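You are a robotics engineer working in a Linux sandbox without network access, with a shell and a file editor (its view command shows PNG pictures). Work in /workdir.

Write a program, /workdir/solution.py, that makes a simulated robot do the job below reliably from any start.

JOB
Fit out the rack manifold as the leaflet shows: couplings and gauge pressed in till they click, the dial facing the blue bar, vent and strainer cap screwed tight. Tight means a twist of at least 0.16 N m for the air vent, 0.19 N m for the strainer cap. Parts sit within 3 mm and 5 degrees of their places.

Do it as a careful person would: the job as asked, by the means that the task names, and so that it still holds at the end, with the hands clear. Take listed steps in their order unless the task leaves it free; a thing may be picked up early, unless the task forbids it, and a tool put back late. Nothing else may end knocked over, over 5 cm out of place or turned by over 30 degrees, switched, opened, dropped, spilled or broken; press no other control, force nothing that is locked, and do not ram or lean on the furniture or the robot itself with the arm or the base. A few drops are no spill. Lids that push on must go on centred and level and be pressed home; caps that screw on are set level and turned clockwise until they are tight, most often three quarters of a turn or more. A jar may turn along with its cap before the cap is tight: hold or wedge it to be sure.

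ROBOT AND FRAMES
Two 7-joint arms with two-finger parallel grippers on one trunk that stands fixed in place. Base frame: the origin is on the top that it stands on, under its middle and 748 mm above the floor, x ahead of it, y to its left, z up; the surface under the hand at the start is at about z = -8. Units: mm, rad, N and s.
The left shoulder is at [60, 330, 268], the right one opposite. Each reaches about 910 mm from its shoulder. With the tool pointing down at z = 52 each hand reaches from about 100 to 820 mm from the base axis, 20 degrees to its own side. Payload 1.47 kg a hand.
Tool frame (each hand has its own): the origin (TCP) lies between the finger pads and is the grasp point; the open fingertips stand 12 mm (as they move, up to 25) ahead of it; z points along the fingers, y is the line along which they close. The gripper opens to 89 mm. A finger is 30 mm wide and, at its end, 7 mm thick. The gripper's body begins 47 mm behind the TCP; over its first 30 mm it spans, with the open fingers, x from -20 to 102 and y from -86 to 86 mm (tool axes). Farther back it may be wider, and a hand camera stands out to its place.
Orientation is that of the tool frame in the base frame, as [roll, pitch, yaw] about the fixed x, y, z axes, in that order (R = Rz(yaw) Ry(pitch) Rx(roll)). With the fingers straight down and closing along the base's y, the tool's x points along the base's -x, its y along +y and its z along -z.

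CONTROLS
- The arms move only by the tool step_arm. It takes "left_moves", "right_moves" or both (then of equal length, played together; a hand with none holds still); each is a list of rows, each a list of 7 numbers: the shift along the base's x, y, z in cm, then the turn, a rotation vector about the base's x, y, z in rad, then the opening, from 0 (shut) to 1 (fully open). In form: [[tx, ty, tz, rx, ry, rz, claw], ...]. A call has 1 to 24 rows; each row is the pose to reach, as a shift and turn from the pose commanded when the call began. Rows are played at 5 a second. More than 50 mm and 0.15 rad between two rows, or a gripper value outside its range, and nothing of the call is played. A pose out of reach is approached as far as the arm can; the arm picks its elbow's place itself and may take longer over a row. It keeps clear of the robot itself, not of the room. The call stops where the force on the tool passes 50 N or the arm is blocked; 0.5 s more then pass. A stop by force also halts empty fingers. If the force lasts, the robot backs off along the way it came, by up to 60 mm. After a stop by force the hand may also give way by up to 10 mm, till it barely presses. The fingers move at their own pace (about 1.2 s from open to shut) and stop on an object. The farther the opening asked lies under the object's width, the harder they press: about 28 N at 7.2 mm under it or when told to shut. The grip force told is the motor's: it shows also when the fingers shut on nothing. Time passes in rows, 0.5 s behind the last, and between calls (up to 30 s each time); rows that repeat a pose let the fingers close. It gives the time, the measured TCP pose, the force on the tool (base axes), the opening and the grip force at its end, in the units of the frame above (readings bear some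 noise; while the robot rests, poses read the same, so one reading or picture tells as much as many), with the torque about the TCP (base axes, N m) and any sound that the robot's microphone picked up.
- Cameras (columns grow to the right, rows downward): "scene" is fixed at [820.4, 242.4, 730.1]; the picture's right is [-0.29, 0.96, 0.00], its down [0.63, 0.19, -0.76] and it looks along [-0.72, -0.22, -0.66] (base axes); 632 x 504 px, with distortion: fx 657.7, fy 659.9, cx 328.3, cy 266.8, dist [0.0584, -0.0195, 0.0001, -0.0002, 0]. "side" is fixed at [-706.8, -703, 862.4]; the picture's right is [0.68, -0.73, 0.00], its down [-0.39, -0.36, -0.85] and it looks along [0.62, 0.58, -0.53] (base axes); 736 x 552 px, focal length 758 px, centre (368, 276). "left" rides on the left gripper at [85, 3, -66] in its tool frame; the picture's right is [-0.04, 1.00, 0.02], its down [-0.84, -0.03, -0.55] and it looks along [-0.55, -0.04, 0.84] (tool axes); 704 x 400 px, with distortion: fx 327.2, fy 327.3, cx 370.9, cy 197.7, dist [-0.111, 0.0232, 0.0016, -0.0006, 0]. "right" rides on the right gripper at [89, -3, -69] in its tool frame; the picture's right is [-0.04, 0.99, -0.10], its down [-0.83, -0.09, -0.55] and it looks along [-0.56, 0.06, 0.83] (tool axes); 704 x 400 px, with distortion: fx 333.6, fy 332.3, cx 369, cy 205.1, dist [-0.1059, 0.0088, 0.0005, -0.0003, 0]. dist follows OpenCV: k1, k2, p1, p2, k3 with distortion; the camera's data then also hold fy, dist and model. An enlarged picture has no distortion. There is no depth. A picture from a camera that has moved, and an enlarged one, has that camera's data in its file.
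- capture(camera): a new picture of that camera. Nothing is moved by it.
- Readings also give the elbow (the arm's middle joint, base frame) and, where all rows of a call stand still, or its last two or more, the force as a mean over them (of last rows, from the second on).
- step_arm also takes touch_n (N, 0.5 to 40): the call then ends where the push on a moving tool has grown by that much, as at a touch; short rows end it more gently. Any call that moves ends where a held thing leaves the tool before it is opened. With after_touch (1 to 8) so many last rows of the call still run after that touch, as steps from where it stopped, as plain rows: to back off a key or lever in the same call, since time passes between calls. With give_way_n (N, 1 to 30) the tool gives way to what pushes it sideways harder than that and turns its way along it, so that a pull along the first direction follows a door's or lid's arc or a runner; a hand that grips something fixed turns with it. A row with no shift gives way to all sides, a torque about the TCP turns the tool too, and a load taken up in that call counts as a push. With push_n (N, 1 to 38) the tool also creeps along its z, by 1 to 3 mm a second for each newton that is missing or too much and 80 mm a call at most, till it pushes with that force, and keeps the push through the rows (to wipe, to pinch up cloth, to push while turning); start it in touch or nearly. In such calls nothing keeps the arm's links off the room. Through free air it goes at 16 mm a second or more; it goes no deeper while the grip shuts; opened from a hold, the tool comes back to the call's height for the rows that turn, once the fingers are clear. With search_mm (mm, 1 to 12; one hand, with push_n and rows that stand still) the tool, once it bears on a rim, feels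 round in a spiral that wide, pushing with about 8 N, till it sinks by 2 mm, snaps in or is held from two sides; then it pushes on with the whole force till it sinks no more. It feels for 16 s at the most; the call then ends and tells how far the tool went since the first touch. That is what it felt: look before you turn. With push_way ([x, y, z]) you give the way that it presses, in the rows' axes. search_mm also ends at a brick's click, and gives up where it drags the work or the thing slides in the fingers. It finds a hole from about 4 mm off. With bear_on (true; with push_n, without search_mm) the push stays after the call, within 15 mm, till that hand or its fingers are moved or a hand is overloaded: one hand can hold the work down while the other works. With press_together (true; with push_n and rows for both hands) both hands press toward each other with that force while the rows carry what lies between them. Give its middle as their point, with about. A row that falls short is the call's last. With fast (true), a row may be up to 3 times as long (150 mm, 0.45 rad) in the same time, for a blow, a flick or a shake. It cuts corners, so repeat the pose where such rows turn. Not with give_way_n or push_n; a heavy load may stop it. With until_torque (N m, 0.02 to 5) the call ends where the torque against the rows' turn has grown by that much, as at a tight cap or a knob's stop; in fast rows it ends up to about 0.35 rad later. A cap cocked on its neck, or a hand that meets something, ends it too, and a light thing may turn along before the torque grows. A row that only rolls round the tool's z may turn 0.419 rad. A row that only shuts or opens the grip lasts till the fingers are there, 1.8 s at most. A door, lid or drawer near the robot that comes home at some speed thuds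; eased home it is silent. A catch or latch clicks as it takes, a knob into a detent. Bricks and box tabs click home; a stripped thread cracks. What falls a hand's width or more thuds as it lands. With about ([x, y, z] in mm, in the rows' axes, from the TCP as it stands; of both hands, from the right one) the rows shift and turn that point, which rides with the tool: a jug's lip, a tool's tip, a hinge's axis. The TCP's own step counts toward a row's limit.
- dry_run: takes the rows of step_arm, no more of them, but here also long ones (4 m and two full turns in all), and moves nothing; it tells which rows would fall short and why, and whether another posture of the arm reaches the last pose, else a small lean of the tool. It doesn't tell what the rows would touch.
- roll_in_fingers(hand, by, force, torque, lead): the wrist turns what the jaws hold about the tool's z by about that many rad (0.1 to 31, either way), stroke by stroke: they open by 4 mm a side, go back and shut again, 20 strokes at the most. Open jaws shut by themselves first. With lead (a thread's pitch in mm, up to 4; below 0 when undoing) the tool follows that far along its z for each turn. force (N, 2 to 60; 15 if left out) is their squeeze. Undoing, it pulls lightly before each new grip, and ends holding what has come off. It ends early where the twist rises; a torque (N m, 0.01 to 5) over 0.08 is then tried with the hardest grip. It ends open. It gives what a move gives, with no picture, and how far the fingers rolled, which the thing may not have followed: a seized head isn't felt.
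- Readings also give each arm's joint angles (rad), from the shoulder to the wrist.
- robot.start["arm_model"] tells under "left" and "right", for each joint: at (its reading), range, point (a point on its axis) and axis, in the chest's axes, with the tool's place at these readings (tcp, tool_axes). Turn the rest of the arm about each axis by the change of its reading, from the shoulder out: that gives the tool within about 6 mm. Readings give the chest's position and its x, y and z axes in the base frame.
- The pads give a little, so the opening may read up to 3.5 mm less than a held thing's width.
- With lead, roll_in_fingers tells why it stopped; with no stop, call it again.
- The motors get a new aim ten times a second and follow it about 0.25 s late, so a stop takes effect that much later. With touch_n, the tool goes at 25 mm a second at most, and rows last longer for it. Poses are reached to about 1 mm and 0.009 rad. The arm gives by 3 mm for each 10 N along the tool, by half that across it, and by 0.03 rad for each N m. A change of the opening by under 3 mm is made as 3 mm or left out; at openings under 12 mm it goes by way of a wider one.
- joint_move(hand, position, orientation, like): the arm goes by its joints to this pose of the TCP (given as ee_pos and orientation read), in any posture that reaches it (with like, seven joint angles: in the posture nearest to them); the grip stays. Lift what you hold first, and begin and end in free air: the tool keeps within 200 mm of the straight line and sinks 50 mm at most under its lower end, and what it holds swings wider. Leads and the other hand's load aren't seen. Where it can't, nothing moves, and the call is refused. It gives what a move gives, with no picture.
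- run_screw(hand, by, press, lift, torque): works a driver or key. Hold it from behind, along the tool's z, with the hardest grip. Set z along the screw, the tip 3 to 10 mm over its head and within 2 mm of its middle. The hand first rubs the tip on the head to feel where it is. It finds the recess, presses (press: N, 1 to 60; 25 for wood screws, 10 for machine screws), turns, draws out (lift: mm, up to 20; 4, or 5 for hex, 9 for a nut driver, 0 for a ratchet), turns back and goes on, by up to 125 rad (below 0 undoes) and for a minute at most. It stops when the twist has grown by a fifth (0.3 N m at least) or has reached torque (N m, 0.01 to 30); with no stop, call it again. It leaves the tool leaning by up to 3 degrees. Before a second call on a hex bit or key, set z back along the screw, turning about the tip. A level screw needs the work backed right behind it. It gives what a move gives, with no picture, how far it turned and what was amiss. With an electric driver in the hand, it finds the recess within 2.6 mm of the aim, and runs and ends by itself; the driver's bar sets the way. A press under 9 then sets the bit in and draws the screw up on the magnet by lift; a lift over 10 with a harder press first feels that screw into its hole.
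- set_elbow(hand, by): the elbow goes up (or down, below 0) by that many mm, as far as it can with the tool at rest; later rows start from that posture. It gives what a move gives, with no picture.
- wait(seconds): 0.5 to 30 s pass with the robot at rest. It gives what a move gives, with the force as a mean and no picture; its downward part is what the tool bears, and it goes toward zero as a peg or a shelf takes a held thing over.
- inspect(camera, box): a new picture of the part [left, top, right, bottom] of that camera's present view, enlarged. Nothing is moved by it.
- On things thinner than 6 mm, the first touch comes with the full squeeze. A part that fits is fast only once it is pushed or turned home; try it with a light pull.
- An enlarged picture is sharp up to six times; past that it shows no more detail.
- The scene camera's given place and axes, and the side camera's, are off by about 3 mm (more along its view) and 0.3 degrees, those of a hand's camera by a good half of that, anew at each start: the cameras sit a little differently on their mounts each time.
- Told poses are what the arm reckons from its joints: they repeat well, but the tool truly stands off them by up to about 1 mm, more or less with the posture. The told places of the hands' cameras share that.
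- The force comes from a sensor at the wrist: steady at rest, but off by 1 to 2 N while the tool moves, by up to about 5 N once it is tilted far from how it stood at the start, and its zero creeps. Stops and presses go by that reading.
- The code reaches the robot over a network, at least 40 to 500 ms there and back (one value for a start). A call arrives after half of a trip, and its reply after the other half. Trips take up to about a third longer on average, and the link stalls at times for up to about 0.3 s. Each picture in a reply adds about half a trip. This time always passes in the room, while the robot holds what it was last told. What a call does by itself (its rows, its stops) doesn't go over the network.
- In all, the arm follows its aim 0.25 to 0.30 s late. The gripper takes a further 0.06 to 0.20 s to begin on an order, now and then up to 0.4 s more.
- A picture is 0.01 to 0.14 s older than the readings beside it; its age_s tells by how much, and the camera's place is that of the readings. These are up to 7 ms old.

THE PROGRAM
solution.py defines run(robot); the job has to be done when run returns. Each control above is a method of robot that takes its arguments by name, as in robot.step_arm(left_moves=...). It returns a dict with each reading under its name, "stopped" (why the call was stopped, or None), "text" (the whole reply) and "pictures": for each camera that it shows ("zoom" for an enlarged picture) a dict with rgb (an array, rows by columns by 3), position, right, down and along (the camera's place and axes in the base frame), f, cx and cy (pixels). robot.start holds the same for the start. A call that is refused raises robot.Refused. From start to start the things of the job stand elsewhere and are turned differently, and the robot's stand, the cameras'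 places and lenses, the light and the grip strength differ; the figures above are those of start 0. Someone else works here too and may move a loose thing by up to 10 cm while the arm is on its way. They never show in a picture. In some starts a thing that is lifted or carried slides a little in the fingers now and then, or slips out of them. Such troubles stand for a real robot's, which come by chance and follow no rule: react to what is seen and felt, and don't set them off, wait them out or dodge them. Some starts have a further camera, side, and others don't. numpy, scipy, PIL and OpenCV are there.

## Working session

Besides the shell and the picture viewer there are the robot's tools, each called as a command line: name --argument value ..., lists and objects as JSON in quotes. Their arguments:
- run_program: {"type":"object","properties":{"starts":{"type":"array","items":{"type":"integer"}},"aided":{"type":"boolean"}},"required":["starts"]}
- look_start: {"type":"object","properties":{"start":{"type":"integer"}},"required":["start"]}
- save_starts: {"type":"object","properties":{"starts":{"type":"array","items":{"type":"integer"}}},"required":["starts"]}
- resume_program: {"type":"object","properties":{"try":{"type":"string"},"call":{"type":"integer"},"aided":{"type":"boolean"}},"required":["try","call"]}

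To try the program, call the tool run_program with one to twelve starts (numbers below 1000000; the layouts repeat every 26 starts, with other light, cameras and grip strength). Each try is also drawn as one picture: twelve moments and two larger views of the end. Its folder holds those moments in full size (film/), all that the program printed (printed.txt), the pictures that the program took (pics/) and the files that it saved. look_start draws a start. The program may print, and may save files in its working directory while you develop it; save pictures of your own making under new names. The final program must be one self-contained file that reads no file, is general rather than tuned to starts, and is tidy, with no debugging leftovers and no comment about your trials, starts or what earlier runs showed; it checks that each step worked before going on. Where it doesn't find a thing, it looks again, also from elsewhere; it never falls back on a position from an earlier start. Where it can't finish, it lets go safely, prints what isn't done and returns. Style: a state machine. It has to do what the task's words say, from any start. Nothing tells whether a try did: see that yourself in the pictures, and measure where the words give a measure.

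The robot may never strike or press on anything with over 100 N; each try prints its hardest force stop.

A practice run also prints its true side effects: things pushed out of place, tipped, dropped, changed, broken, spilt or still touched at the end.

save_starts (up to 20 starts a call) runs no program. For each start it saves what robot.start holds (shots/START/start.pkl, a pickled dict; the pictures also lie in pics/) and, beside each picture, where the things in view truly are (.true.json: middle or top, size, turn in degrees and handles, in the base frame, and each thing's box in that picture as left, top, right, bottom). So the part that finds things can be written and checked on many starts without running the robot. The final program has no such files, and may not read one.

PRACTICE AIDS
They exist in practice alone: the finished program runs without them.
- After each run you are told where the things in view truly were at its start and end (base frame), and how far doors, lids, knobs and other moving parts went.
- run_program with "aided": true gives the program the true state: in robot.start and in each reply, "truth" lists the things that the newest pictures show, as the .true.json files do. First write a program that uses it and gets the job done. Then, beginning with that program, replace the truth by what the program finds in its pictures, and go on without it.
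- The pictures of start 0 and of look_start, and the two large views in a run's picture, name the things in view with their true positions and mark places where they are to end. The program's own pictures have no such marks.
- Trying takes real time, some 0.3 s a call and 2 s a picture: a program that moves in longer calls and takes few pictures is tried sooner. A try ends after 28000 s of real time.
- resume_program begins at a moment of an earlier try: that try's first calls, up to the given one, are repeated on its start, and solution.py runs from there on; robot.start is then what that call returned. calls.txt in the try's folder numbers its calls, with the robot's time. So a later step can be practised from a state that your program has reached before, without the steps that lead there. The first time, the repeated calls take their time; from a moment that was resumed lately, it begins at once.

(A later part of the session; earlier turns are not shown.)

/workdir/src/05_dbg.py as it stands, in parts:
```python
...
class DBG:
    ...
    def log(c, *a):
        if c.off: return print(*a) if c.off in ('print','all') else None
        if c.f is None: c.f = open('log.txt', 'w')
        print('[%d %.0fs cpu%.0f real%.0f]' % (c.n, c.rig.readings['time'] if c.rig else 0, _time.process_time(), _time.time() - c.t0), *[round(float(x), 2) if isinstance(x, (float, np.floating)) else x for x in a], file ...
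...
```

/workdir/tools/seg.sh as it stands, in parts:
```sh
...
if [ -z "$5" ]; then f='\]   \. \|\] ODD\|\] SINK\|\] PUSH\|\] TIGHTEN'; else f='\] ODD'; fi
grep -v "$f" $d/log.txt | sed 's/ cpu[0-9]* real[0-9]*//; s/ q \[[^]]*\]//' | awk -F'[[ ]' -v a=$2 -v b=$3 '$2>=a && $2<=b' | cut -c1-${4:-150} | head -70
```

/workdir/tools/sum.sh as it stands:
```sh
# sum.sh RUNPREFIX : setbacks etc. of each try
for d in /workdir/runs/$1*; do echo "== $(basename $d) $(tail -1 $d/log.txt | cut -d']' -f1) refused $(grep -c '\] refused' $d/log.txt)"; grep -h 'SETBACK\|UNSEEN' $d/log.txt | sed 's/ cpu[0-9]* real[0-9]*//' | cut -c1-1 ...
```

View /workdir/runs/043_start226/film.png

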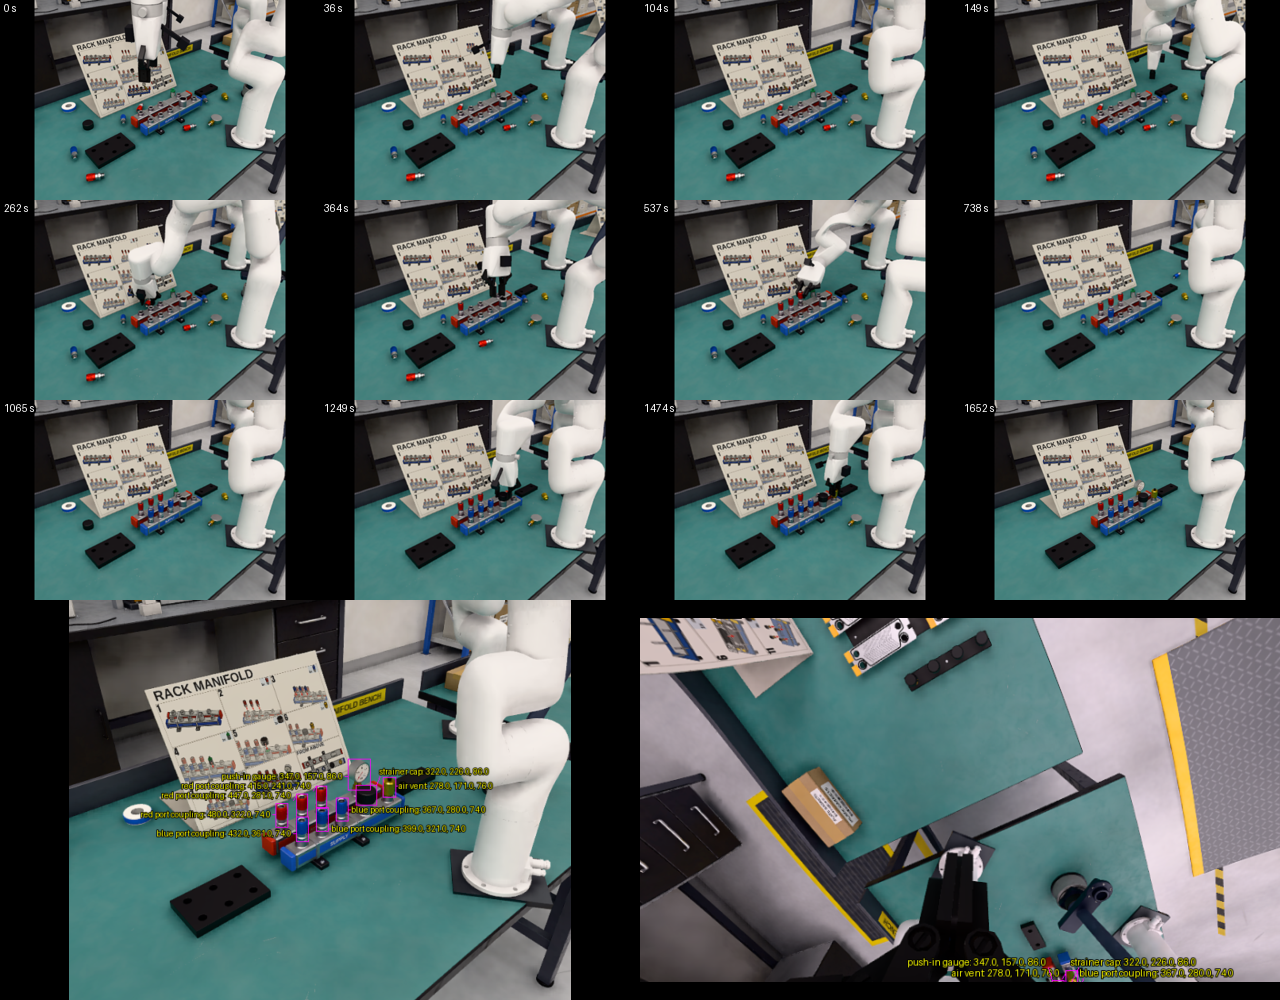

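run_program --starts '[234,235,236,237,238,239,240,241,242,243,244,245]'

```text
start 234: the program ran to its end; ended at 1395 s after 689 calls; force stops 1, the hardest at 68 N; side effects: none; picture: runs/044_start234/film.png
truly, at the start (base frame, mm): mesh strainer middle [165.0, -204.0, 16.0], turned 114.0 degrees; blue port coupling middle [120.0, 71.0, 3.0], turned 153.0 degrees; blue port coupling middle [263.0, 164.0, 3.0], turned 79.0 degrees; blue port coupling middle [106.0, -14.0, 3.0], turned 46.0 degrees; red port coupling middle [319.0, 253.0, 3.0], turned 46.0 degrees; red port coupling middle [269.0, 379.0, 3.0], turned 96.0 degrees; red port coupling middle [39.0, 236.0, 3.0], turned 109.0 degrees; strainer cap middle [97.0, -213.0, 4.0], turned -113.0 degrees; air vent middle [200.0, -343.0, 5.0], turned -55.0 degrees; push-in gauge middle [62.0, -134.0, 2.0], turned -7.0 degrees; manifold leaflet middle [481.0, -8.0, 128.0], turned -95.0 degrees; thread tape roll middle [577.0, 299.0, -1.0], turned -106.0 degrees; parts carton middle [515.0, 494.0, 39.0], turned -54.0 degrees
truly, at the end (base frame, mm): mesh strainer middle [200.0, -157.0, 64.0], turned 119.0 degrees; blue port coupling middle [193.0, -88.0, 69.0], turned 20.0 degrees; blue port coupling middle [189.0, -37.0, 69.0], turned -139.0 degrees; blue port coupling middle [183.0, 14.0, 69.0], turned -122.0 degrees; red port coupling middle [248.0, -31.0, 69.0], turned -40.0 degrees; red port coupling middle [244.0, 19.0, 69.0], turned 55.0 degrees; red port coupling middle [254.0, -82.0, 70.0], turned -67.0 degrees; strainer cap middle [200.0, -157.0, 82.0], turned -19.0 degrees; air vent middle [206.0, -226.0, 71.0], turned 32.0 degrees; push-in gauge middle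 [264.0, -188.0, 81.0], turned -84.0 degrees

start 235: the program ran to its end; ended at 1753 s after 804 calls; force stops 1, the hardest at 50 N; side effects: none; picture: runs/044_start235/film.png
truly, at the start (base frame, mm): mesh strainer middle [248.0, -501.0, 15.0], turned -40.0 degrees; blue port coupling middle [149.0, -299.0, 2.0], turned 89.0 degrees; blue port coupling middle [397.0, -302.0, 2.0], turned -132.0 degrees; blue port coupling middle [400.0, -367.0, 2.0], turned 173.0 degrees; red port coupling middle [425.0, -152.0, 2.0], turned 101.0 degrees; red port coupling middle [314.0, -147.0, 2.0], turned -95.0 degrees; red port coupling middle [199.0, 97.0, 2.0], turned -6.0 degrees; strainer cap middle [178.0, -546.0, 3.0], turned -36.0 degrees; air vent middle [432.0, -569.0, 4.0], turned -6.0 degrees; push-in gauge middle [119.0, -449.0, 1.0], turned 126.0 degrees; manifold leaflet middle [564.0, -286.0, 114.0], turned -99.0 degrees; thread tape roll middle [630.0, 26.0, -1.0], turned 108.0 degrees
truly, at the end (base frame, mm): mesh strainer middle [264.0, -372.0, 63.0], turned -20.0 degrees; blue port coupling middle [269.0, -302.0, 68.0], turned 70.0 degrees; blue port coupling middle [277.0, -200.0, 68.0], turned 63.0 degrees; blue port coupling middle [273.0, -251.0, 69.0], turned 167.0 degrees; red port coupling middle [338.0, -205.0, 69.0], turned 49.0 degrees; red port coupling middle [334.0, -256.0, 68.0], turned 80.0 degrees; red port coupling middle [330.0, -307.0, 69.0], turned -50.0 degrees; strainer cap middle [264.0, -372.0, 81.0], turned -167.0 degrees; air vent middle [258.0, -441.0, 70.0], turned -137.0 degrees; push-in gauge middle [323.0, -414.0, 80.0], turned -95.0 degrees

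start 236: the program ran to its end; ended at 1039 s after 524 calls; force stops 1, the hardest at 50 N; side effects: none; picture: runs/044_start236/film.png
truly, at the start (base frame, mm): mesh strainer middle [214.0, -336.0, 23.0], turned -82.0 degrees; blue port coupling middle [180.0, -13.0, 10.0], turned 120.0 degrees; blue port coupling middle [379.0, -28.0, 10.0], turned 130.0 degrees; blue port coupling middle [425.0, -175.0, 10.0], turned -139.0 degrees; red port coupling middle [182.0, -232.0, 10.0], turned -58.0 degrees; red port coupling middle [435.0, -100.0, 10.0], turned -122.0 degrees; red port coupling middle [449.0, -332.0, 10.0], turned -53.0 degrees; strainer cap middle [262.0, -577.0, 11.0], turned 56.0 degrees; air vent middle [312.0, -681.0, 12.0], turned 170.0 degrees; push-in gauge middle [429.0, -657.0, 9.0], turned 78.0 degrees; manifold leaflet middle [594.0, -234.0, 134.0], turned -85.0 degrees
truly, at the end (base frame, mm): mesh strainer middle [303.0, -316.0, 71.0], turned -77.0 degrees; blue port coupling middle [294.0, -196.0, 76.0], turned 162.0 degrees; blue port coupling middle [291.0, -145.0, 77.0], turned -175.0 degrees; blue port coupling middle [298.0, -247.0, 76.0], turned 160.0 degrees; red port coupling middle [351.0, -141.0, 77.0], turned -180.0 degrees; red port coupling middle [359.0, -243.0, 76.0], turned -175.0 degrees; red port coupling middle [355.0, -192.0, 76.0], turned 179.0 degrees; strainer cap middle [303.0, -317.0, 89.0], turned 61.0 degrees; air vent middle [308.0, -386.0, 78.0], turned 138.0 degrees; push-in gauge middle [367.0, -349.0, 88.0], turned -86.0 degrees

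start 237: the program ran to its end; ended at 1305 s after 588 calls; force stops 0; side effects: none; picture: runs/044_start237/film.png
truly, at the start (base frame, mm): mesh strainer middle [388.0, -427.0, 18.0], turned -28.0 degrees; blue port coupling middle [430.0, -33.0, 5.0], turned -51.0 degrees; blue port coupling middle [366.0, -345.0, 5.0], turned -110.0 degrees; blue port coupling middle [106.0, -199.0, 5.0], turned 61.0 degrees; red port coupling middle [302.0, -112.0, 5.0], turned 25.0 degrees; red port coupling middle [489.0, -177.0, 5.0], turned 44.0 degrees; red port coupling middle [179.0, 59.0, 5.0], turned -142.0 degrees; strainer cap middle [156.0, -434.0, 6.0], turned 127.0 degrees; air vent middle [57.0, -547.0, 7.0], turned 69.0 degrees; push-in gauge middle [153.0, -649.0, 4.0], turned -79.0 degrees; thread tape roll middle [650.0, 40.0, 2.0], turned -125.0 degrees; parts carton middle [637.0, 188.0, 36.0], turned -139.0 degrees
truly, at the end (base frame, mm): mesh strainer middle [227.0, -358.0, 66.0], turned -102.0 degrees; blue port coupling middle [246.0, -187.0, 71.0], turned 63.0 degrees; blue port coupling middle [240.0, -238.0, 71.0], turned 148.0 degrees; blue port coupling middle [234.0, -289.0, 72.0], turned 9.0 degrees; red port coupling middle [295.0, -295.0, 72.0], turned -29.0 degrees; red port coupling middle [307.0, -194.0, 72.0], turned 18.0 degrees; red port coupling middle [301.0, -245.0, 71.0], turned -28.0 degrees; strainer cap middle [227.0, -358.0, 84.0], turned -154.0 degrees; air vent middle [219.0, -428.0, 73.0], turned 100.0 degrees; push-in gauge middle [284.0, -402.0, 83.0], turned -96.0 degrees

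start 238: the program ran to its end; ended at 1190 s after 555 calls; force stops 0; side effects: none; picture: runs/044_start238/film.png
truly, at the start (base frame, mm): mesh strainer middle [191.0, -48.0, 15.0], turned -98.0 degrees; blue port coupling middle [171.0, 164.0, 2.0], turned -173.0 degrees; blue port coupling middle [416.0, -10.0, 2.0], turned 157.0 degrees; blue port coupling middle [97.0, -111.0, 2.0], turned 36.0 degrees; red port coupling middle [422.0, -141.0, 2.0], turned 160.0 degrees; red port coupling middle [503.0, 142.0, 2.0], turned 99.0 degrees; red port coupling middle [137.0, -245.0, 2.0], turned 163.0 degrees; strainer cap middle [174.0, -588.0, 3.0], turned -108.0 degrees; air vent middle [63.0, -226.0, 4.0], turned -133.0 degrees; push-in gauge middle [323.0, -465.0, 30.0], turned 102.0 degrees; manifold leaflet middle [575.0, -264.0, 127.0], turned -101.0 degrees; thread tape roll middle [624.0, 102.0, -2.0], turned -148.0 degrees
truly, at the end (base frame, mm): mesh strainer middle [238.0, -273.0, 64.0], turned -105.0 degrees; blue port coupling middle [253.0, -152.0, 70.0], turned 83.0 degrees; blue port coupling middle [246.0, -203.0, 69.0], turned 169.0 degrees; blue port coupling middle [259.0, -100.0, 69.0], turned -167.0 degrees; red port coupling middle [315.0, -159.0, 69.0], turned 174.0 degrees; red port coupling middle [321.0, -107.0, 69.0], turned 31.0 degrees; red port coupling middle [309.0, -211.0, 69.0], turned 158.0 degrees; strainer cap middle [238.0, -274.0, 82.0], turned 54.0 degrees; air vent middle [229.0, -344.0, 71.0], turned -154.0 degrees; push-in gauge middle [296.0, -319.0, 81.0], turned -96.0 degrees

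start 239: the program ran to its end; ended at 1660 s after 753 calls; force stops 1, the hardest at 50 N; side effects: mf vent on the floor; picture: runs/044_start239/film.png
truly, at the start (base frame, mm): mesh strainer middle [261.0, -516.0, 15.0], turned -140.0 degrees; blue port coupling middle [416.0, -174.0, 2.0], turned 127.0 degrees; blue port coupling middle [411.0, -112.0, 2.0], turned 173.0 degrees; blue port coupling middle [170.0, -270.0, 2.0], turned 11.0 degrees; red port coupling middle [167.0, 27.0, 2.0], turned 88.0 degrees; red port coupling middle [436.0, -344.0, 2.0], turned 35.0 degrees; red port coupling middle [252.0, -155.0, 2.0], turned -131.0 degrees; strainer cap middle [190.0, -447.0, 3.0], turned 72.0 degrees; air vent middle [239.0, -605.0, 4.0], turned 37.0 degrees; push-in gauge middle [171.0, -386.0, 2.0], turned -112.0 degrees
truly, at the end (base frame, mm): mesh strainer middle [306.0, -365.0, 65.0], turned -117.0 degrees; blue port coupling middle [305.0, -240.0, 71.0], turned -41.0 degrees; blue port coupling middle [305.0, -188.0, 70.0], turned -180.0 degrees; blue port coupling middle [306.0, -293.0, 70.0], turned 11.0 degrees; red port coupling middle [368.0, -187.0, 70.0], turned 46.0 degrees; red port coupling middle [368.0, -239.0, 71.0], turned -37.0 degrees; red port coupling middle [368.0, -292.0, 70.0], turned -49.0 degrees; strainer cap middle [307.0, -364.0, 83.0], turned 118.0 degrees; air vent middle [-86.0, -743.0, -736.0], turned -25.0 degrees; push-in gauge middle [371.0, -402.0, 82.0], turned -89.0 degrees
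Not done: vent (the air vent was not found)

start 240: the program ran to its end; ended at 1338 s after 639 calls; force stops 0; side effects: none; picture: runs/044_start240/film.png
truly, at the start (base frame, mm): mesh strainer middle [334.0, -57.0, 18.0], turned -132.0 degrees; blue port coupling middle [606.0, 111.0, 4.0], turned 4.0 degrees; blue port coupling middle [584.0, 214.0, 4.0], turned 148.0 degrees; blue port coupling middle [429.0, 101.0, 4.0], turned 26.0 degrees; red port coupling middle [750.0, -104.0, 4.0], turned -15.0 degrees; red port coupling middle [869.0, 115.0, 4.0], turned -79.0 degrees; red port coupling middle [770.0, 123.0, 4.0], turned 119.0 degrees; strainer cap middle [315.0, 82.0, 5.0], turned -46.0 degrees; air vent middle [552.0, -109.0, 7.0], turned -76.0 degrees; push-in gauge middle [315.0, 198.0, 4.0], turned -115.0 degrees; manifold leaflet middle [582.0, -261.0, 117.0], turned 178.0 degrees
truly, at the end (base frame, mm): mesh strainer middle [464.0, 22.0, 66.0], turned -107.0 degrees; blue port coupling middle [586.0, 18.0, 71.0], turned 111.0 degrees; blue port coupling middle [638.0, 16.0, 72.0], turned 71.0 degrees; blue port coupling middle [534.0, 19.0, 71.0], turned 94.0 degrees; red port coupling middle [635.0, -46.0, 72.0], turned -5.0 degrees; red port coupling middle [532.0, -42.0, 71.0], turned -116.0 degrees; red port coupling middle [584.0, -44.0, 71.0], turned 66.0 degrees; strainer cap middle [464.0, 22.0, 84.0], turned -133.0 degrees; air vent middle [394.0, 24.0, 74.0], turned 125.0 degrees; push-in gauge middle [424.0, -39.0, 83.0], turned 178.0 degrees

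start 241: the program ran to its end; ended at 1459 s after 630 calls; force stops 2, the hardest at 50 N; side effects: none; picture: runs/044_start241/film.png
truly, at the start (base frame, mm): mesh strainer middle [584.0, -295.0, 20.0], turned -136.0 degrees; blue port coupling middle [121.0, -13.0, 7.0], turned -143.0 degrees; blue port coupling middle [213.0, 109.0, 7.0], turned -1.0 degrees; blue port coupling middle [319.0, -29.0, 7.0], turned 12.0 degrees; red port coupling middle [146.0, 180.0, 7.0], turned 116.0 degrees; red port coupling middle [265.0, 48.0, 7.0], turned -55.0 degrees; red port coupling middle [157.0, -203.0, 7.0], turned 45.0 degrees; strainer cap middle [365.0, -426.0, 7.0], turned 55.0 degrees; air vent middle [220.0, -288.0, 9.0], turned -62.0 degrees; push-in gauge middle [320.0, -292.0, 6.0], turned -166.0 degrees; manifold leaflet middle [529.0, -38.0, 124.0], turned -56.0 degrees
truly, at the end (base frame, mm): mesh strainer middle [290.0, -180.0, 68.0], turned -97.0 degrees; blue port coupling middle [246.0, -126.0, 73.0], turned -153.0 degrees; blue port coupling middle [182.0, -48.0, 73.0], turned 128.0 degrees; blue port coupling middle [214.0, -87.0, 73.0], turned -89.0 degrees; red port coupling middle [261.0, -48.0, 73.0], turned -28.0 degrees; red port coupling middle [228.0, -9.0, 73.0], turned 62.0 degrees; red port coupling middle [294.0, -87.0, 73.0], turned -152.0 degrees; strainer cap middle [291.0, -180.0, 85.0], turned 20.0 degrees; air vent middle [335.0, -233.0, 75.0], turned -132.0 degrees; push-in gauge middle [362.0, -169.0, 85.0], turned -50.0 degrees

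start 242: the program ran to its end; ended at 1498 s after 708 calls; force stops 0; side effects: none; picture: runs/044_start242/film.png
truly, at the start (base frame, mm): mesh strainer middle [393.0, -387.0, 17.0], turned 147.0 degrees; blue port coupling middle [228.0, -23.0, 3.0], turned -154.0 degrees; blue port coupling middle [186.0, 119.0, 3.0], turned -138.0 degrees; blue port coupling middle [128.0, -240.0, 3.0], turned -104.0 degrees; red port coupling middle [306.0, -24.0, 3.0], turned 91.0 degrees; red port coupling middle [463.0, 3.0, 3.0], turned 161.0 degrees; red port coupling middle [371.0, -33.0, 3.0], turned 57.0 degrees; strainer cap middle [389.0, -309.0, 4.0], turned 50.0 degrees; air vent middle [274.0, -602.0, 5.0], turned 129.0 degrees; push-in gauge middle [419.0, -550.0, 3.0], turned -89.0 degrees; manifold leaflet middle [557.0, -286.0, 120.0], turned -97.0 degrees; thread tape roll middle [616.0, 171.0, -1.0], turned -148.0 degrees
truly, at the end (base frame, mm): mesh strainer middle [265.0, -260.0, 68.0], turned 148.0 degrees; blue port coupling middle [264.0, -186.0, 74.0], turned 153.0 degrees; blue port coupling middle [263.0, -132.0, 74.0], turned -178.0 degrees; blue port coupling middle [261.0, -78.0, 74.0], turned 160.0 degrees; red port coupling middle [329.0, -185.0, 74.0], turned 71.0 degrees; red port coupling middle [327.0, -77.0, 74.0], turned 24.0 degrees; red port coupling middle [328.0, -131.0, 74.0], turned -163.0 degrees; strainer cap middle [266.0, -260.0, 87.0], turned -143.0 degrees; air vent middle [267.0, -334.0, 76.0], turned 62.0 degrees; push-in gauge middle [332.0, -298.0, 86.0], turned -88.0 degrees

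start 243: the program ran to its end; ended at 1184 s after 569 calls; force stops 0; side effects: none; picture: runs/044_start243/film.png
truly, at the start (base frame, mm): mesh strainer middle [163.0, -198.0, 22.0], turned -145.0 degrees; blue port coupling middle [102.0, -131.0, 9.0], turned -117.0 degrees; blue port coupling middle [410.0, 142.0, 9.0], turned 157.0 degrees; blue port coupling middle [391.0, -223.0, 9.0], turned 154.0 degrees; red port coupling middle [390.0, -2.0, 9.0], turned -146.0 degrees; red port coupling middle [219.0, -650.0, 9.0], turned 100.0 degrees; red port coupling middle [364.0, -382.0, 9.0], turned -28.0 degrees; strainer cap middle [324.0, -31.0, 10.0], turned 16.0 degrees; air vent middle [133.0, -570.0, 11.0], turned -155.0 degrees; push-in gauge middle [315.0, -667.0, 8.0], turned 63.0 degrees; manifold leaflet middle [581.0, -284.0, 139.0], turned -86.0 degrees; thread tape roll middle [636.0, 96.0, 6.0], turned -97.0 degrees
truly, at the end (base frame, mm): mesh strainer middle [245.0, -326.0, 71.0], turned -142.0 degrees; blue port coupling middle [235.0, -152.0, 76.0], turned 165.0 degrees; blue port coupling middle [238.0, -204.0, 76.0], turned 93.0 degrees; blue port coupling middle [241.0, -256.0, 76.0], turned 161.0 degrees; red port coupling middle [297.0, -149.0, 77.0], turned 26.0 degrees; red port coupling middle [300.0, -201.0, 77.0], turned -20.0 degrees; red port coupling middle [303.0, -253.0, 76.0], turned -68.0 degrees; strainer cap middle [245.0, -327.0, 89.0], turned -18.0 degrees; air vent middle [249.0, -398.0, 78.0], turned -60.0 degrees; push-in gauge middle [309.0, -361.0, 88.0], turned -86.0 degrees

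start 244: the program ran to its end; ended at 1243 s after 583 calls; force stops 1, the hardest at 50 N; side effects: none; picture: runs/044_start244/film.png
truly, at the start (base frame, mm): mesh strainer middle [351.0, -606.0, 18.0], turned -55.0 degrees; blue port coupling middle [436.0, -111.0, 5.0], turned 139.0 degrees; blue port coupling middle [434.0, 218.0, 5.0], turned -38.0 degrees; blue port coupling middle [164.0, 185.0, 5.0], turned 82.0 degrees; red port coupling middle [219.0, -166.0, 5.0], turned -113.0 degrees; red port coupling middle [259.0, 249.0, 5.0], turned -107.0 degrees; red port coupling middle [130.0, 71.0, 5.0], turned 179.0 degrees; strainer cap middle [444.0, -179.0, 6.0], turned -79.0 degrees; air vent middle [277.0, -602.0, 7.0], turned -35.0 degrees; push-in gauge middle [444.0, -439.0, 4.0], turned -171.0 degrees; manifold leaflet middle [610.0, -110.0, 133.0], turned -87.0 degrees; thread tape roll middle [632.0, 210.0, 1.0], turned -94.0 degrees
truly, at the end (base frame, mm): mesh strainer middle [295.0, -211.0, 68.0], turned 14.0 degrees; blue port coupling middle [290.0, -139.0, 74.0], turned -175.0 degrees; blue port coupling middle [285.0, -86.0, 74.0], turned 94.0 degrees; blue port coupling middle [280.0, -33.0, 74.0], turned -153.0 degrees; red port coupling middle [353.0, -134.0, 74.0], turned -176.0 degrees; red port coupling middle [349.0, -80.0, 74.0], turned -175.0 degrees; red port coupling middle [344.0, -28.0, 74.0], turned 120.0 degrees; strainer cap middle [295.0, -211.0, 87.0], turned -12.0 degrees; air vent middle [302.0, -284.0, 76.0], turned -36.0 degrees; push-in gauge middle [363.0, -245.0, 86.0], turned -85.0 degrees

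start 245: the program ran to its end; ended at 1317 s after 648 calls; force stops 1, the hardest at 50 N; side effects: none; picture: runs/044_start245/film.png
truly, at the start (base frame, mm): mesh strainer middle [198.0, -432.0, 24.0], turned 139.0 degrees; blue port coupling middle [290.0, -80.0, 27.0], turned 110.0 degrees; blue port coupling middle [44.0, 88.0, 11.0], turned 30.0 degrees; blue port coupling middle [404.0, -36.0, 11.0], turned -135.0 degrees; red port coupling middle [142.0, 91.0, 11.0], turned -85.0 degrees; red port coupling middle [122.0, -220.0, 11.0], turned -6.0 degrees; red port coupling middle [447.0, 92.0, 11.0], turned -146.0 degrees; strainer cap middle [83.0, -547.0, 12.0], turned 15.0 degrees; air vent middle [419.0, -349.0, 13.0], turned 34.0 degrees; push-in gauge middle [338.0, -423.0, 39.0], turned 5.0 degrees; manifold leaflet middle [572.0, -234.0, 127.0], turned -85.0 degrees
truly, at the end (base frame, mm): blue port coupling middle [261.0, -159.0, 79.0], turned 110.0 degrees; blue port coupling middle [263.0, -211.0, 79.0], turned -13.0 degrees; blue port coupling middle [260.0, -107.0, 78.0], turned -179.0 degrees; red port coupling middle [323.0, -157.0, 78.0], turned -102.0 degrees; red port coupling middle [325.0, -209.0, 80.0], turned 41.0 degrees; red port coupling middle [322.0, -105.0, 78.0], turned 67.0 degrees; strainer cap middle [265.0, -282.0, 91.0], turned -52.0 degrees; air vent middle [267.0, -352.0, 80.0], turned 42.0 degrees; push-in gauge middle [329.0, -318.0, 90.0], turned -88.0 degrees
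```

```bash
cd /workdir; bash tools/sum.sh 044 | cut -c1-115; for d in runs/044*; do echo "$(basename $d) $(grep -h 'SCREWED\|PRESSED\|SEATED' $d/log.txt | sed 's/.*\] //; s/PRESSED/P/' | tr '\n' ';')"; done
```

```text
== 044_start234 [685 1394s cpu172 real1482 refused 4
[525 1064s] SETBACK Setback the right arm was stopped: stopped (right hand): the force on the tool passed its limit
== 044_start235 [802 1753s cpu265 real1769 refused 2
[272 552s] SETBACK Setback the left arm was stopped: stopped (left hand): the held thing left the tool; the command
[332 681s] SETBACK Misplaced the left jaws read 13 mm instead of 22 mm
[369 785s] SETBACK Misplaced the right jaws read 13 mm instead of 22 mm
[395 854s] UNSEEN
[509 1081s] SETBACK Setback the strainer has slipped out
[702 1536s] SETBACK Setback the left arm was stopped: stopped (left hand): the held thing left the tool; the comman
== 044_start236 [522 1039s cpu115 real1211 refused 2
== 044_start237 [586 1305s cpu116 real1372 refused 2
== 044_start238 [554 1190s cpu117 real1291 refused 1
[145 316s] UNSEEN
== 044_start239 [752 1660s cpu180 real1635 refused 1
[306 666s] SETBACK Setback the left arm was stopped: stopped (left hand): the held thing left the tool; the command
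[485 1105s] SETBACK Setback the right arm was stopped: stopped (right hand): the held thing left the tool; the comm
[511 1154s] SETBACK Setback the gauge has moved
[584 1299s] SETBACK Setback the air vent was not found
[647 1423s] SETBACK Setback the air vent was not found
== 044_start240 [635 1338s cpu190 real1497 refused 4
[76 188s] SETBACK Setback the left arm was stopped on its way
[506 1071s] UNSEEN
== 044_start241 [629 1459s cpu133 real1460 refused 1
== 044_start242 [704 1498s cpu237 real1633 refused 4
[204 430s] SETBACK Setback the right arm was stopped on its way
[221 484s] SETBACK Setback the red coupling has moved
[228 503s] SETBACK Misplaced the right hand met something on its way down
[410 857s] SETBACK Setback the right arm was stopped on its way
== 044_start243 [564 1184s cpu162 real1339 refused 5
[412 835s] SETBACK Setback the right arm was stopped on its way
[434 891s] SETBACK Setback the right arm was stopped on its way
== 044_start244 [580 1243s cpu145 real1325 refused 3
[70 189s] SETBACK Misplaced the left jaws read 11 mm instead of 23 mm
== 044_start245 [648 1317s cpu153 real1389 refused 0
[130 287s] SETBACK Misplaced the right jaws read 11 mm instead of 23 mm
[317 634s] UNSEEN
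044_start234 P -0.11;SEATED 0.25;SCREWED 16.87 0.29;SCREWED 24.07 0.26;P -0.13;
044_start235 P -1.28;P -1.28;SEATED -0.47;SCREWED 22.24 0.31;SCREWED 26.77 0.25;P -0.47;
044_start236 P -0.23;P -0.33;SEATED -0.03;SCREWED 18.84 0.29;SCREWED 21.59 0.25;P -0.76;
044_start237 P -0.48;P -0.68;SEATED -0.36;SCREWED 22.91 0.29;SCREWED 28.09 0.24;P -0.57;
044_start238 P -0.61;SEATED -0.02;SCREWED 22.63 0.3;SCREWED 28.57 0.26;P -0.34;
044_start239 P -0.56;P -0.46;P -0.56;P -0.36;SEATED -0.33;SCREWED 18.1 0.3;P -0.72;
044_start240 P -0.38;P -0.38;P -0.38;P -0.48;P -0.38;SEATED -0.08;SCREWED 20.38 0.29;SCREWED 20.62 0.25;P -0.76;
044_start241 P -0.5;P -0.7;P -0.5;SEATED -0.11;SCREWED 15.36 0.25;SCREWED 28.13 0.24;P -0.5;
044_start242 P -0.37;P -0.27;P -0.27;P -0.07;SEATED 0.25;SCREWED 22.58 0.31;SCREWED 23.29 0.25;P -0.21;
044_start243 P -0.83;P -0.63;SEATED -0.29;SCREWED 19.17 0.33;SCREWED 20.64 0.26;P -0.36;
044_start244 P 0.01;P -0.29;SEATED 0.36;SCREWED 17.38 0.34;SCREWED 24.88 0.25;P 0.03;
044_start245 P -0.61;P -0.51;P -0.41;SEATED -0.28;SCREWED 21.63 0.32;SCREWED 22.89 0.24;P -0.9;
```

```bash
cd /workdir && n=$(grep -n 'STATE insert red 3' runs/044_start245/log.txt | head -1 | cut -d: -f1); sed -n "$n,\$p" runs/044_start245/log.txt | sed '/STATE choose/q' | sed 's/ cpu[0-9]* real[0-9]*//; s/ q \[[^]]*\]//' | cut -c1-200 | tail -42; grep -B6 -A3 '68 N' runs/044_start234/log.txt | sed 's/ cpu[0-9]* real[0-9]*//; s/ q \[[^]]*\]//' | cut -c1-230
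```

```text
[244 516s] STATE insert red 3
[245 518s]   . joint l  [390.9, -29.9, 187.8] F [0.9, 0.7, -0.7] T [-0.08, 0.16, -0.05] w 22.1 28.3  
[246 520s]   . joint l  [342.7, -201.2, 173.7] F [0.8, 0.6, -0.1] T [0.02, 0.06, -0.05] w 22.1 27.8  
[247 520s] HELD slip 1.0 red coupling [ 324.86 -209.29  154.47]
[248 523s]   . step_ l {'touch_n': 3.0} [342.6, -201.1, 129.4] F [0.9, 0.2, -0.4] T [0.04, 0.08, -0.09] w 22.1 27.9  
[249 524s]   . step_ l {'touch_n': 3.0} [342.4, -201.3, 117.5] F [0.7, 0.2, -0.5] T [0.03, 0.07, -0.08] w 22.1 27.9  
[250 524s] HELD slip 0.2 red coupling [ 324.54 -209.34   98.27]
[251 528s]   . step_ l {'touch_n': 3.0} [342.9, -201.3, 107.9] F [0.5, -0.1, 0.6] T [0.02, 0.11, -0.08] w 22.1 27.5 stopped in row 13 (left hand): the force on the tool changed by as much as was asked
[251 528s] SET red coupling depth 6.65 short 4.76 [ 0.21 -0.12  4.65]
[252 529s]   . step_ l  [342.9, -201.3, 107.3] F [1.0, 0.2, 4.1] T [-0.02, 0.17, -0.07] w 22.1 27.7  
[252 529s] SINK 4.05 [0.3 0.  4.6] [ 0.21 -0.12]
[253 531s]   . step_ l  [342.7, -201.3, 104.7] F [1.4, -1.3, 4.2] T [-0.08, 0.16, -0.05] w 22.1 27.7  
[253 531s] SINK 1.45 [ 0.7 -1.5  4.7] [ 0.01 -0.12]
[254 532s]   . step_ l  [342.7, -201.1, 104.0] F [0.5, -1.5, 7.5] T [-0.12, 0.24, -0.04] w 22.1 27.8  
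[254 532s] SINK 0.75 [-0.2 -1.7  8. ] [0.01 0.08]
[255 533s]   . step_ l  [342.6, -201.1, 103.7] F [1.7, -0.9, 8.4] T [-0.1, 0.24, -0.06] w 22.1 28.1  
[255 533s] SINK 0.45 [ 1.  -1.1  8.9] [-0.09  0.08]
[255 533s] ENTERED 0 0 0.45
[256 535s]   . step_ l  [342.6, -201.0, 103.1] F [0.3, -0.7, 12.9] T [-0.09, 0.29, -0.06] w 22.1 27.9  
[256 535s] PUSH 14 103.1 [-0.4 -0.9 13.4] False
[257 536s]   . step_ l  [342.4, -200.9, 102.3] F [1.3, -0.4, 15.6] T [-0.11, 0.34, -0.09] w 22.1 28.2  
[257 536s] PUSH 18 102.3 [ 0.6 -0.6 16.1] False
[258 538s]   . step_ l  [342.2, -201.0, 98.3] F [1.1, -2.3, 14.1] T [-0.26, 0.47, -0.08] w 22.1 28.0  {'heard': 'snap'}
[258 538s] PUSH 22 98.3 [ 0.4 -2.5 14.6] True
[259 539s]   . step_ l  [342.3, -201.0, 98.3] F [1.2, -0.3, 14.5] T [-0.26, 0.48, -0.08] w 22.1 28.0  
[260 540s]   . step_ l  [342.4, -201.0, 98.2] F [0.0, 1.8, 4.1] T [0.04, 0.2, -0.08] w 22.1 27.7  
[261 542s]   . step_ l  [342.2, -201.2, 99.4] F [0.6, 2.0, -13.5] T [0.23, -0.1, -0.16] w 22.1 27.3  
[261 542s] PULL 13.0
[262 544s]   . step_ l  [342.1, -201.4, 99.9] F [0.2, 5.9, -2.7] T [0.3, 0.1, -0.17] w 22.1 27.8  
[263 545s]   . step_ l  [342.1, -201.2, 99.8] F [1.1, -1.5, 3.3] T [-0.03, 0.19, -0.11] w 22.1 27.8  
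[263 545s] STATE leave_in_port red 3
[264 546s]   . step_ l  [342.4, -199.1, 93.9] F [1.0, -2.2, 1.9] T [-0.02, 0.04, -0.02] w 25.5 1.1  
[265 548s]   . step_ l  [342.8, -198.0, 93.1] F [0.8, 0.3, 0.3] T [0.01, 0.11, -0.08] w 32.5 0.0  
[266 550s]   . step_ l  [342.2, -197.4, 174.3] F [0.8, 0.4, 0.2] T [0.0, 0.12, -0.07] w 32.5 0.2  
[266 550s] STATE fasten red 3
[266 550s] STATE step_done red 3
[266 550s] STATE choose red 3
[521 1047s] posture off [ 1.03 -0.9  -0.48 -0.35  1.6  -1.76 -1.59] [ 0.27 -0.77 -0.78  3.04  0.59  0.82  2.63]
[521 1047s] refused [ 0.61 -0.66 -1.73  2.97  0.74  1.01  1.48] joint_move was refused: it found no way there; nothing moved
[522 1053s]   . step_ r  [433.6, -332.1, 129.7] F [-2.2, -2.2, -0.2] T [0.11, -0.01, -0.06] w 25.9 28.0  
[523 1058s]   . step_ r  [400.7, -334.3, 135.2] F [-2.3, -2.5, -0.5] T [0.08, 0.03, -0.09] w 25.9 27.7  
[524 1062s]   . step_ r  [312.4, -295.4, 135.3] F [-2.5, -2.6, 0.4] T [-0.07, 0.09, -0.23] w 25.9 27.8  
[524 1062s] posture off [ 0.21 -1.16 -0.13 -0.39  1.81 -1.8  -1.88] [ 0.61 -0.66 -1.73  2.97  0.74  1.01  1.48]
[525 1064s]   . joint r  [360.0, -316.6, 24.6] F [4.7, -4.6, 27.4] T [-0.63, 2.55, 0.56] w 25.9 28.0 stopped (right hand): the force on the tool passed its limit at 68 N (the readings are from after the stop); the commanded pose i
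[525 1064s] SETBACK Setback the right arm was stopped: stopped (right hand): the force on the tool passed its limit at 68 N (the readings are from after the stop); the commanded pose is now the measured one
[525 1064s] STATE recover vent
[525 1064s] STATE put_down vent
[526 1066s]   . joint r  [360.5, -318.0, 75.2] F [-1.9, -2.0, -0.2] T [0.11, -0.02, -0.08] w 25.9 27.8  
```

```bash
cd /workdir && cat > tools/pull.py <<'EOF'
import sys,re,glob,numpy as np
out=[]
for d in sorted(sum([glob.glob('/workdir/runs/%s*'%a) for a in sys.argv[1:]],[])):
    L=open(d+'/log.txt').read().split('\n'); C={}
    for l in L:
        m=re.match(r'\[(\d+) .*?\]   \. \S+ \S (?:\{.*?\})? ?(\[.*?\]) F (\[.*?\])',l)
        if m: C[int(m[1])]=(eval(m[2]),eval(m[3]))
    for l in L:
        m=re.match(r'\[(\d+) .*\] PULL (.*)',l)
        if m:
            n=int(m[1]); z=[C[k][0][2] for k in range(n-2,n+5)]; f=[C[k][1][2] for k in range(n-2,n+3)]
            out.append((float(m[2]),d[-3:],n,np.round(np.array(z[1:])-z[0],1),f))
out.sort(key=lambda o:-o[0]); print(len(out),np.percentile([o[0] for o in out],[0,10,50,90,100]))
for o in out[:8]+[o for o in out[8:] if o[3][3]>0.5 or o[3][5]<-3]+out[-3:]: print(*o)
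EOF
python3 tools/pull.py 035 036 04; grep -n -A3 '^26[0-4]\b' runs/044_start245/calls.txt | cut -c1-420 | head -12
```

```text
153 [ 0.2   5.02  7.7  11.8  14.6 ]
14.6 221 320 [ 0.   0.   0.1  0.  -0.1 -0.1] [13.4, 2.2, -16.2, -6.8, 4.3]
14.3 190 404 [0.  0.1 0.2 0.2 0.2 0.1] [14.7, 3.8, -14.8, -3.4, 3.2]
14.0 184 116 [ 0.   0.2  0.3  0.3 -4.4 -5.6] [14.3, 4.6, -14.4, -2.5, 3.2]
13.9 229 160 [0.  0.  0.3 0.3 0.3 0.2] [9.9, 2.9, -14.5, -6.6, 4.1]
13.8 218 200 [0.1 0.2 0.3 0.3 0.3 0.1] [12.9, 2.0, -15.8, -5.4, 2.4]
13.7 236 217 [-0.1  0.1  0.4  0.3  0.3  0.2] [13.5, 3.0, -15.0, -5.9, 4.3]
13.5 245 418 [0.1 0.2 0.1 0.  0.1 0.1] [17.0, 4.0, -13.2, 3.2, 1.5]
13.4 229 221 [-0.1  0.2  0.3  0.2  0.1  0. ] [15.2, 3.6, -13.9, -4.8, 3.5]
13.0 245 261 [-0.1  1.1  1.6  1.5 -4.4 -5.2] [14.5, 4.1, -13.5, -2.7, 3.3]
12.1 186 129 [ 0.   0.1  0.1  0.1 -4.6 -5.3] [13.1, 2.4, -13.0, -4.8, 2.5]
11.9 184 239 [ 0.   0.1  0.2  0.1 -3.6 -3.9] [12.7, 1.9, -13.6, -4.3, 1.9]
10.4 219 305 [0.  0.5 0.6 0.6 0.5 0.5] [14.2, 3.3, -11.1, 2.9, 0.6]
9.9 233 212 [ 0.   0.2  0.2  0.1 -2.6 -3.4] [13.2, 3.1, -10.5, -2.3, 2.9]
9.8 235 226 [-0.1  0.   0.1  0.1 -3.8 -4.3] [15.1, 3.1, -10.1, -0.6, 3.2]
1.2 220 359 [ 0.   3.6  0.1 46.3 49.5 69.9] [-0.3, 2.1, -1.5, 2.2, -0.6]
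1.0 220 391 [ 0.   3.5  0.  46.1 49.9 69.9] [-0.3, 2.2, -1.4, 2.1, -0.6]
0.9 220 327 [ 0.   3.8  0.  45.5 49.6 69.5] [-0.2, 2.6, -1.2, 2.2, -0.6]
0.2 235 521 [-0.1  1.7 -0.3 45.6 50.2 70.4] [0.0, 2.5, 0.0, 1.7, -0.5]
1.0 220 391 [ 0.   3.5  0.  46.1 49.9 69.9] [-0.3, 2.2, -1.4, 2.1, -0.6]
0.9 220 327 [ 0.   3.8  0.  45.5 49.6 69.5] [-0.2, 2.6, -1.2, 2.2, -0.6]
0.2 235 521 [-0.1  1.7 -0.3 45.6 50.2 70.4] [0.0, 2.5, 0.0, 1.7, -0.5]
260:260 540.5 s step_arm
261:261 542.2 s step_arm
262:262 543.7 s step_arm
263:263 545.1 s step_arm
264:264 546.5 s step_arm
265-265 547.9 s step_arm
266-266 549.7 s step_arm
267-267 554.0 s step_arm
```

```bash
cd /workdir && grep -v '\] ODD' runs/044_start234/log.txt | sed 's/ cpu[0-9]* real[0-9]*//' | awk -F'[[ ]' '$2>=508 && $2<=528' | cut -c1-220; grep -c '' runs/044_start234/calls.txt; sed -n '520,530p' runs/044_start234/calls.txt | cut -c1-300
```

```text
[508 1015s]   . joint r  [269.5, -821.3, 547.7] F [-0.8, 0.2, -0.8] T [-0.08, -0.13, -0.04] w 43.5 0.1 q [-0.48 -0.51 -0.64  2.11  1.18  0.4   1.12]  
[509 1017s]   . joint r  [457.7, -580.7, 266.9] F [-0.9, -1.4, -0.2] T [0.08, -0.1, 0.07] w 43.5 0.1 q [ 0.6  -0.62 -0.91  2.46  1.8  -0.33  1.66]  
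[510 1019s]   . joint r  [197.0, -333.4, 92.9] F [0.2, 0.0, -1.1] T [0.0, 0.04, 0.01] w 43.5 0.1 q [ 1.68 -0.69 -1.18  2.82  2.41 -1.04  2.15]  
[511 1019s] TRUE air vent [ 199.   -343.52    5.13]
[512 1021s]   . step_ r  [197.6, -334.8, 92.7] F [0.1, -0.1, -1.3] T [0.01, 0.04, 0.0] w 43.5 0.1 q [ 1.67 -0.7  -1.18  2.82  2.41 -1.04  2.14]  
[513 1024s]   . step_ r {'touch_n': 3.0} [197.7, -334.1, 37.1] F [-0.3, 0.0, -0.9] T [0.0, -0.04, 0.01] w 43.5 0.0 q [ 1.94 -0.56 -1.5   2.85  2.27 -0.8   2.24]  
[514 1026s]   . step_ r {'touch_n': 3.0} [197.5, -334.3, 25.6] F [-0.2, 0.0, -0.9] T [0.0, -0.03, 0.02] w 43.5 0.0 q [ 2.02 -0.55 -1.6   2.85  2.23 -0.76  2.26]  
[515 1028s]   . step_ r {'touch_n': 3.0} [197.8, -334.3, 20.4] F [0.0, -0.2, -0.9] T [0.01, -0.02, 0.01] w 43.5 0.1 q [ 2.05 -0.55 -1.64  2.85  2.22 -0.74  2.28] stopped in row 7 (right hand): the force on the tool chang
[515 1028s] BENCH error -0.61
[516 1029s]   . step_ r {'touch_n': 3.0} [198.3, -335.0, 23.2] F [0.1, -0.1, -1.3] T [0.01, 0.03, -0.01] w 43.5 0.1 q [ 2.03 -0.55 -1.62  2.85  2.22 -0.76  2.27]  
[517 1030s]   . step_ r  [198.4, -334.9, 23.2] F [0.3, 0.0, -1.2] T [0.03, 0.01, -0.01] w 25.9 27.9 q [ 2.03 -0.55 -1.62  2.85  2.22 -0.76  2.27]  
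[517 1030s] TAKE miss [-0.73  0.36 -0.22] width 25.9 26.49
[518 1032s]   . step_ r  [197.7, -335.2, 94.0] F [-0.2, 0.1, -2.2] T [-0.02, -0.01, 0.01] w 25.9 27.6 q [ 1.66 -0.68 -1.18  2.81  2.42 -1.03  2.13]  
[518 1032s] STATE insert vent
[518 1032s] refused [ 0.27 -0.77 -0.78  3.04  0.59  0.82  2.63] joint_move was refused: it found no way there; nothing moved
[519 1038s]   . step_ r  [377.1, -316.7, 93.0] F [-1.8, -1.4, -0.3] T [0.17, -0.15, -0.05] w 25.9 28.1 q [ 1.16 -0.77 -1.04  2.92  1.66 -0.38  2.37]  
[520 1043s]   . step_ r  [397.3, -280.4, 158.5] F [-2.2, -1.9, -0.6] T [0.17, -0.11, -0.15] w 25.9 28.1 q [ 1.27 -1.47 -1.23  2.7   1.97 -0.64  1.36]  
[521 1047s]   . step_ r  [318.2, -263.3, 146.7] F [-1.6, -2.0, -0.4] T [0.18, -0.09, -0.15] w 25.9 28.0 q [ 1.3  -1.67 -1.26  2.69  2.19 -0.94  1.04]  
[521 1047s] posture off [ 1.03 -0.9  -0.48 -0.35  1.6  -1.76 -1.59] [ 0.27 -0.77 -0.78  3.04  0.59  0.82  2.63]
[521 1047s] refused [ 0.61 -0.66 -1.73  2.97  0.74  1.01  1.48] joint_move was refused: it found no way there; nothing moved
[522 1053s]   . step_ r  [433.6, -332.1, 129.7] F [-2.2, -2.2, -0.2] T [0.11, -0.01, -0.06] w 25.9 28.0 q [ 1.07 -1.58 -1.45  2.8   1.52 -0.47  1.22]  
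[523 1058s]   . step_ r  [400.7, -334.3, 135.2] F [-2.3, -2.5, -0.5] T [0.08, 0.03, -0.09] w 25.9 27.7 q [ 0.92 -1.84 -1.66  2.58  2.22 -0.57  0.01]  
[524 1062s]   . step_ r  [312.4, -295.4, 135.3] F [-2.5, -2.6, 0.4] T [-0.07, 0.09, -0.23] w 25.9 27.8 q [ 0.81 -1.83 -1.86  2.58  2.56 -0.79 -0.4 ]  
[524 1062s] posture off [ 0.21 -1.16 -0.13 -0.39  1.81 -1.8  -1.88] [ 0.61 -0.66 -1.73  2.97  0.74  1.01  1.48]
[525 1064s]   . joint r  [360.0, -316.6, 24.6] F [4.7, -4.6, 27.4] T [-0.63, 2.55, 0.56] w 25.9 28.0 q [ 1.02 -1.24 -1.92  2.76  2.13 -0.07  0.07] stopped (right hand): the force on the tool passed its limit at 68 N (the
[525 1064s] SETBACK Setback the right arm was stopped: stopped (right hand): the force on the tool passed its limit at 68 N (the readings are from after the stop); the commanded pose is now the measured one
[525 1064s] STATE recover vent
[525 1064s] STATE put_down vent
[526 1066s]   . joint r  [360.5, -318.0, 75.2] F [-1.9, -2.0, -0.2] T [0.11, -0.02, -0.08] w 25.9 27.8 q [ 0.9  -1.24 -1.68  2.81  2.25 -0.18  0.14]  
[527 1068s]   . joint r  [407.4, -331.9, 104.6] F [-1.6, -1.4, -0.3] T [0.09, -0.05, -0.04] w 25.9 27.9 q [ 0.91 -0.8  -1.4   2.86  2.46  0.2   0.31]  
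[527 1068s] refused [ 0.88  0.14 -1.01  2.42  0.55  0.58  0.22] joint_move was refused: it found no way there; nothing moved
[528 1073s]   . step_ r  [496.8, -387.0, 137.9] F [-2.0, -2.0, -0.3] T [0.18, -0.12, -0.04] w 25.9 27.5 q [ 1.06 -0.48 -1.32  2.64  1.16  0.22  0.37]  
685
520 1043.4 s step_arm
521 1047.0 s step_arm
522 1052.6 s step_arm
523 1058.0 s step_arm
524 1061.6 s step_arm
525 1063.8 s joint_move
526 1066.5 s joint_move
527 1067.8 s joint_move
528 1073.3 s step_arm
529 1077.5 s step_arm
530 1080.1 s step_arm
```

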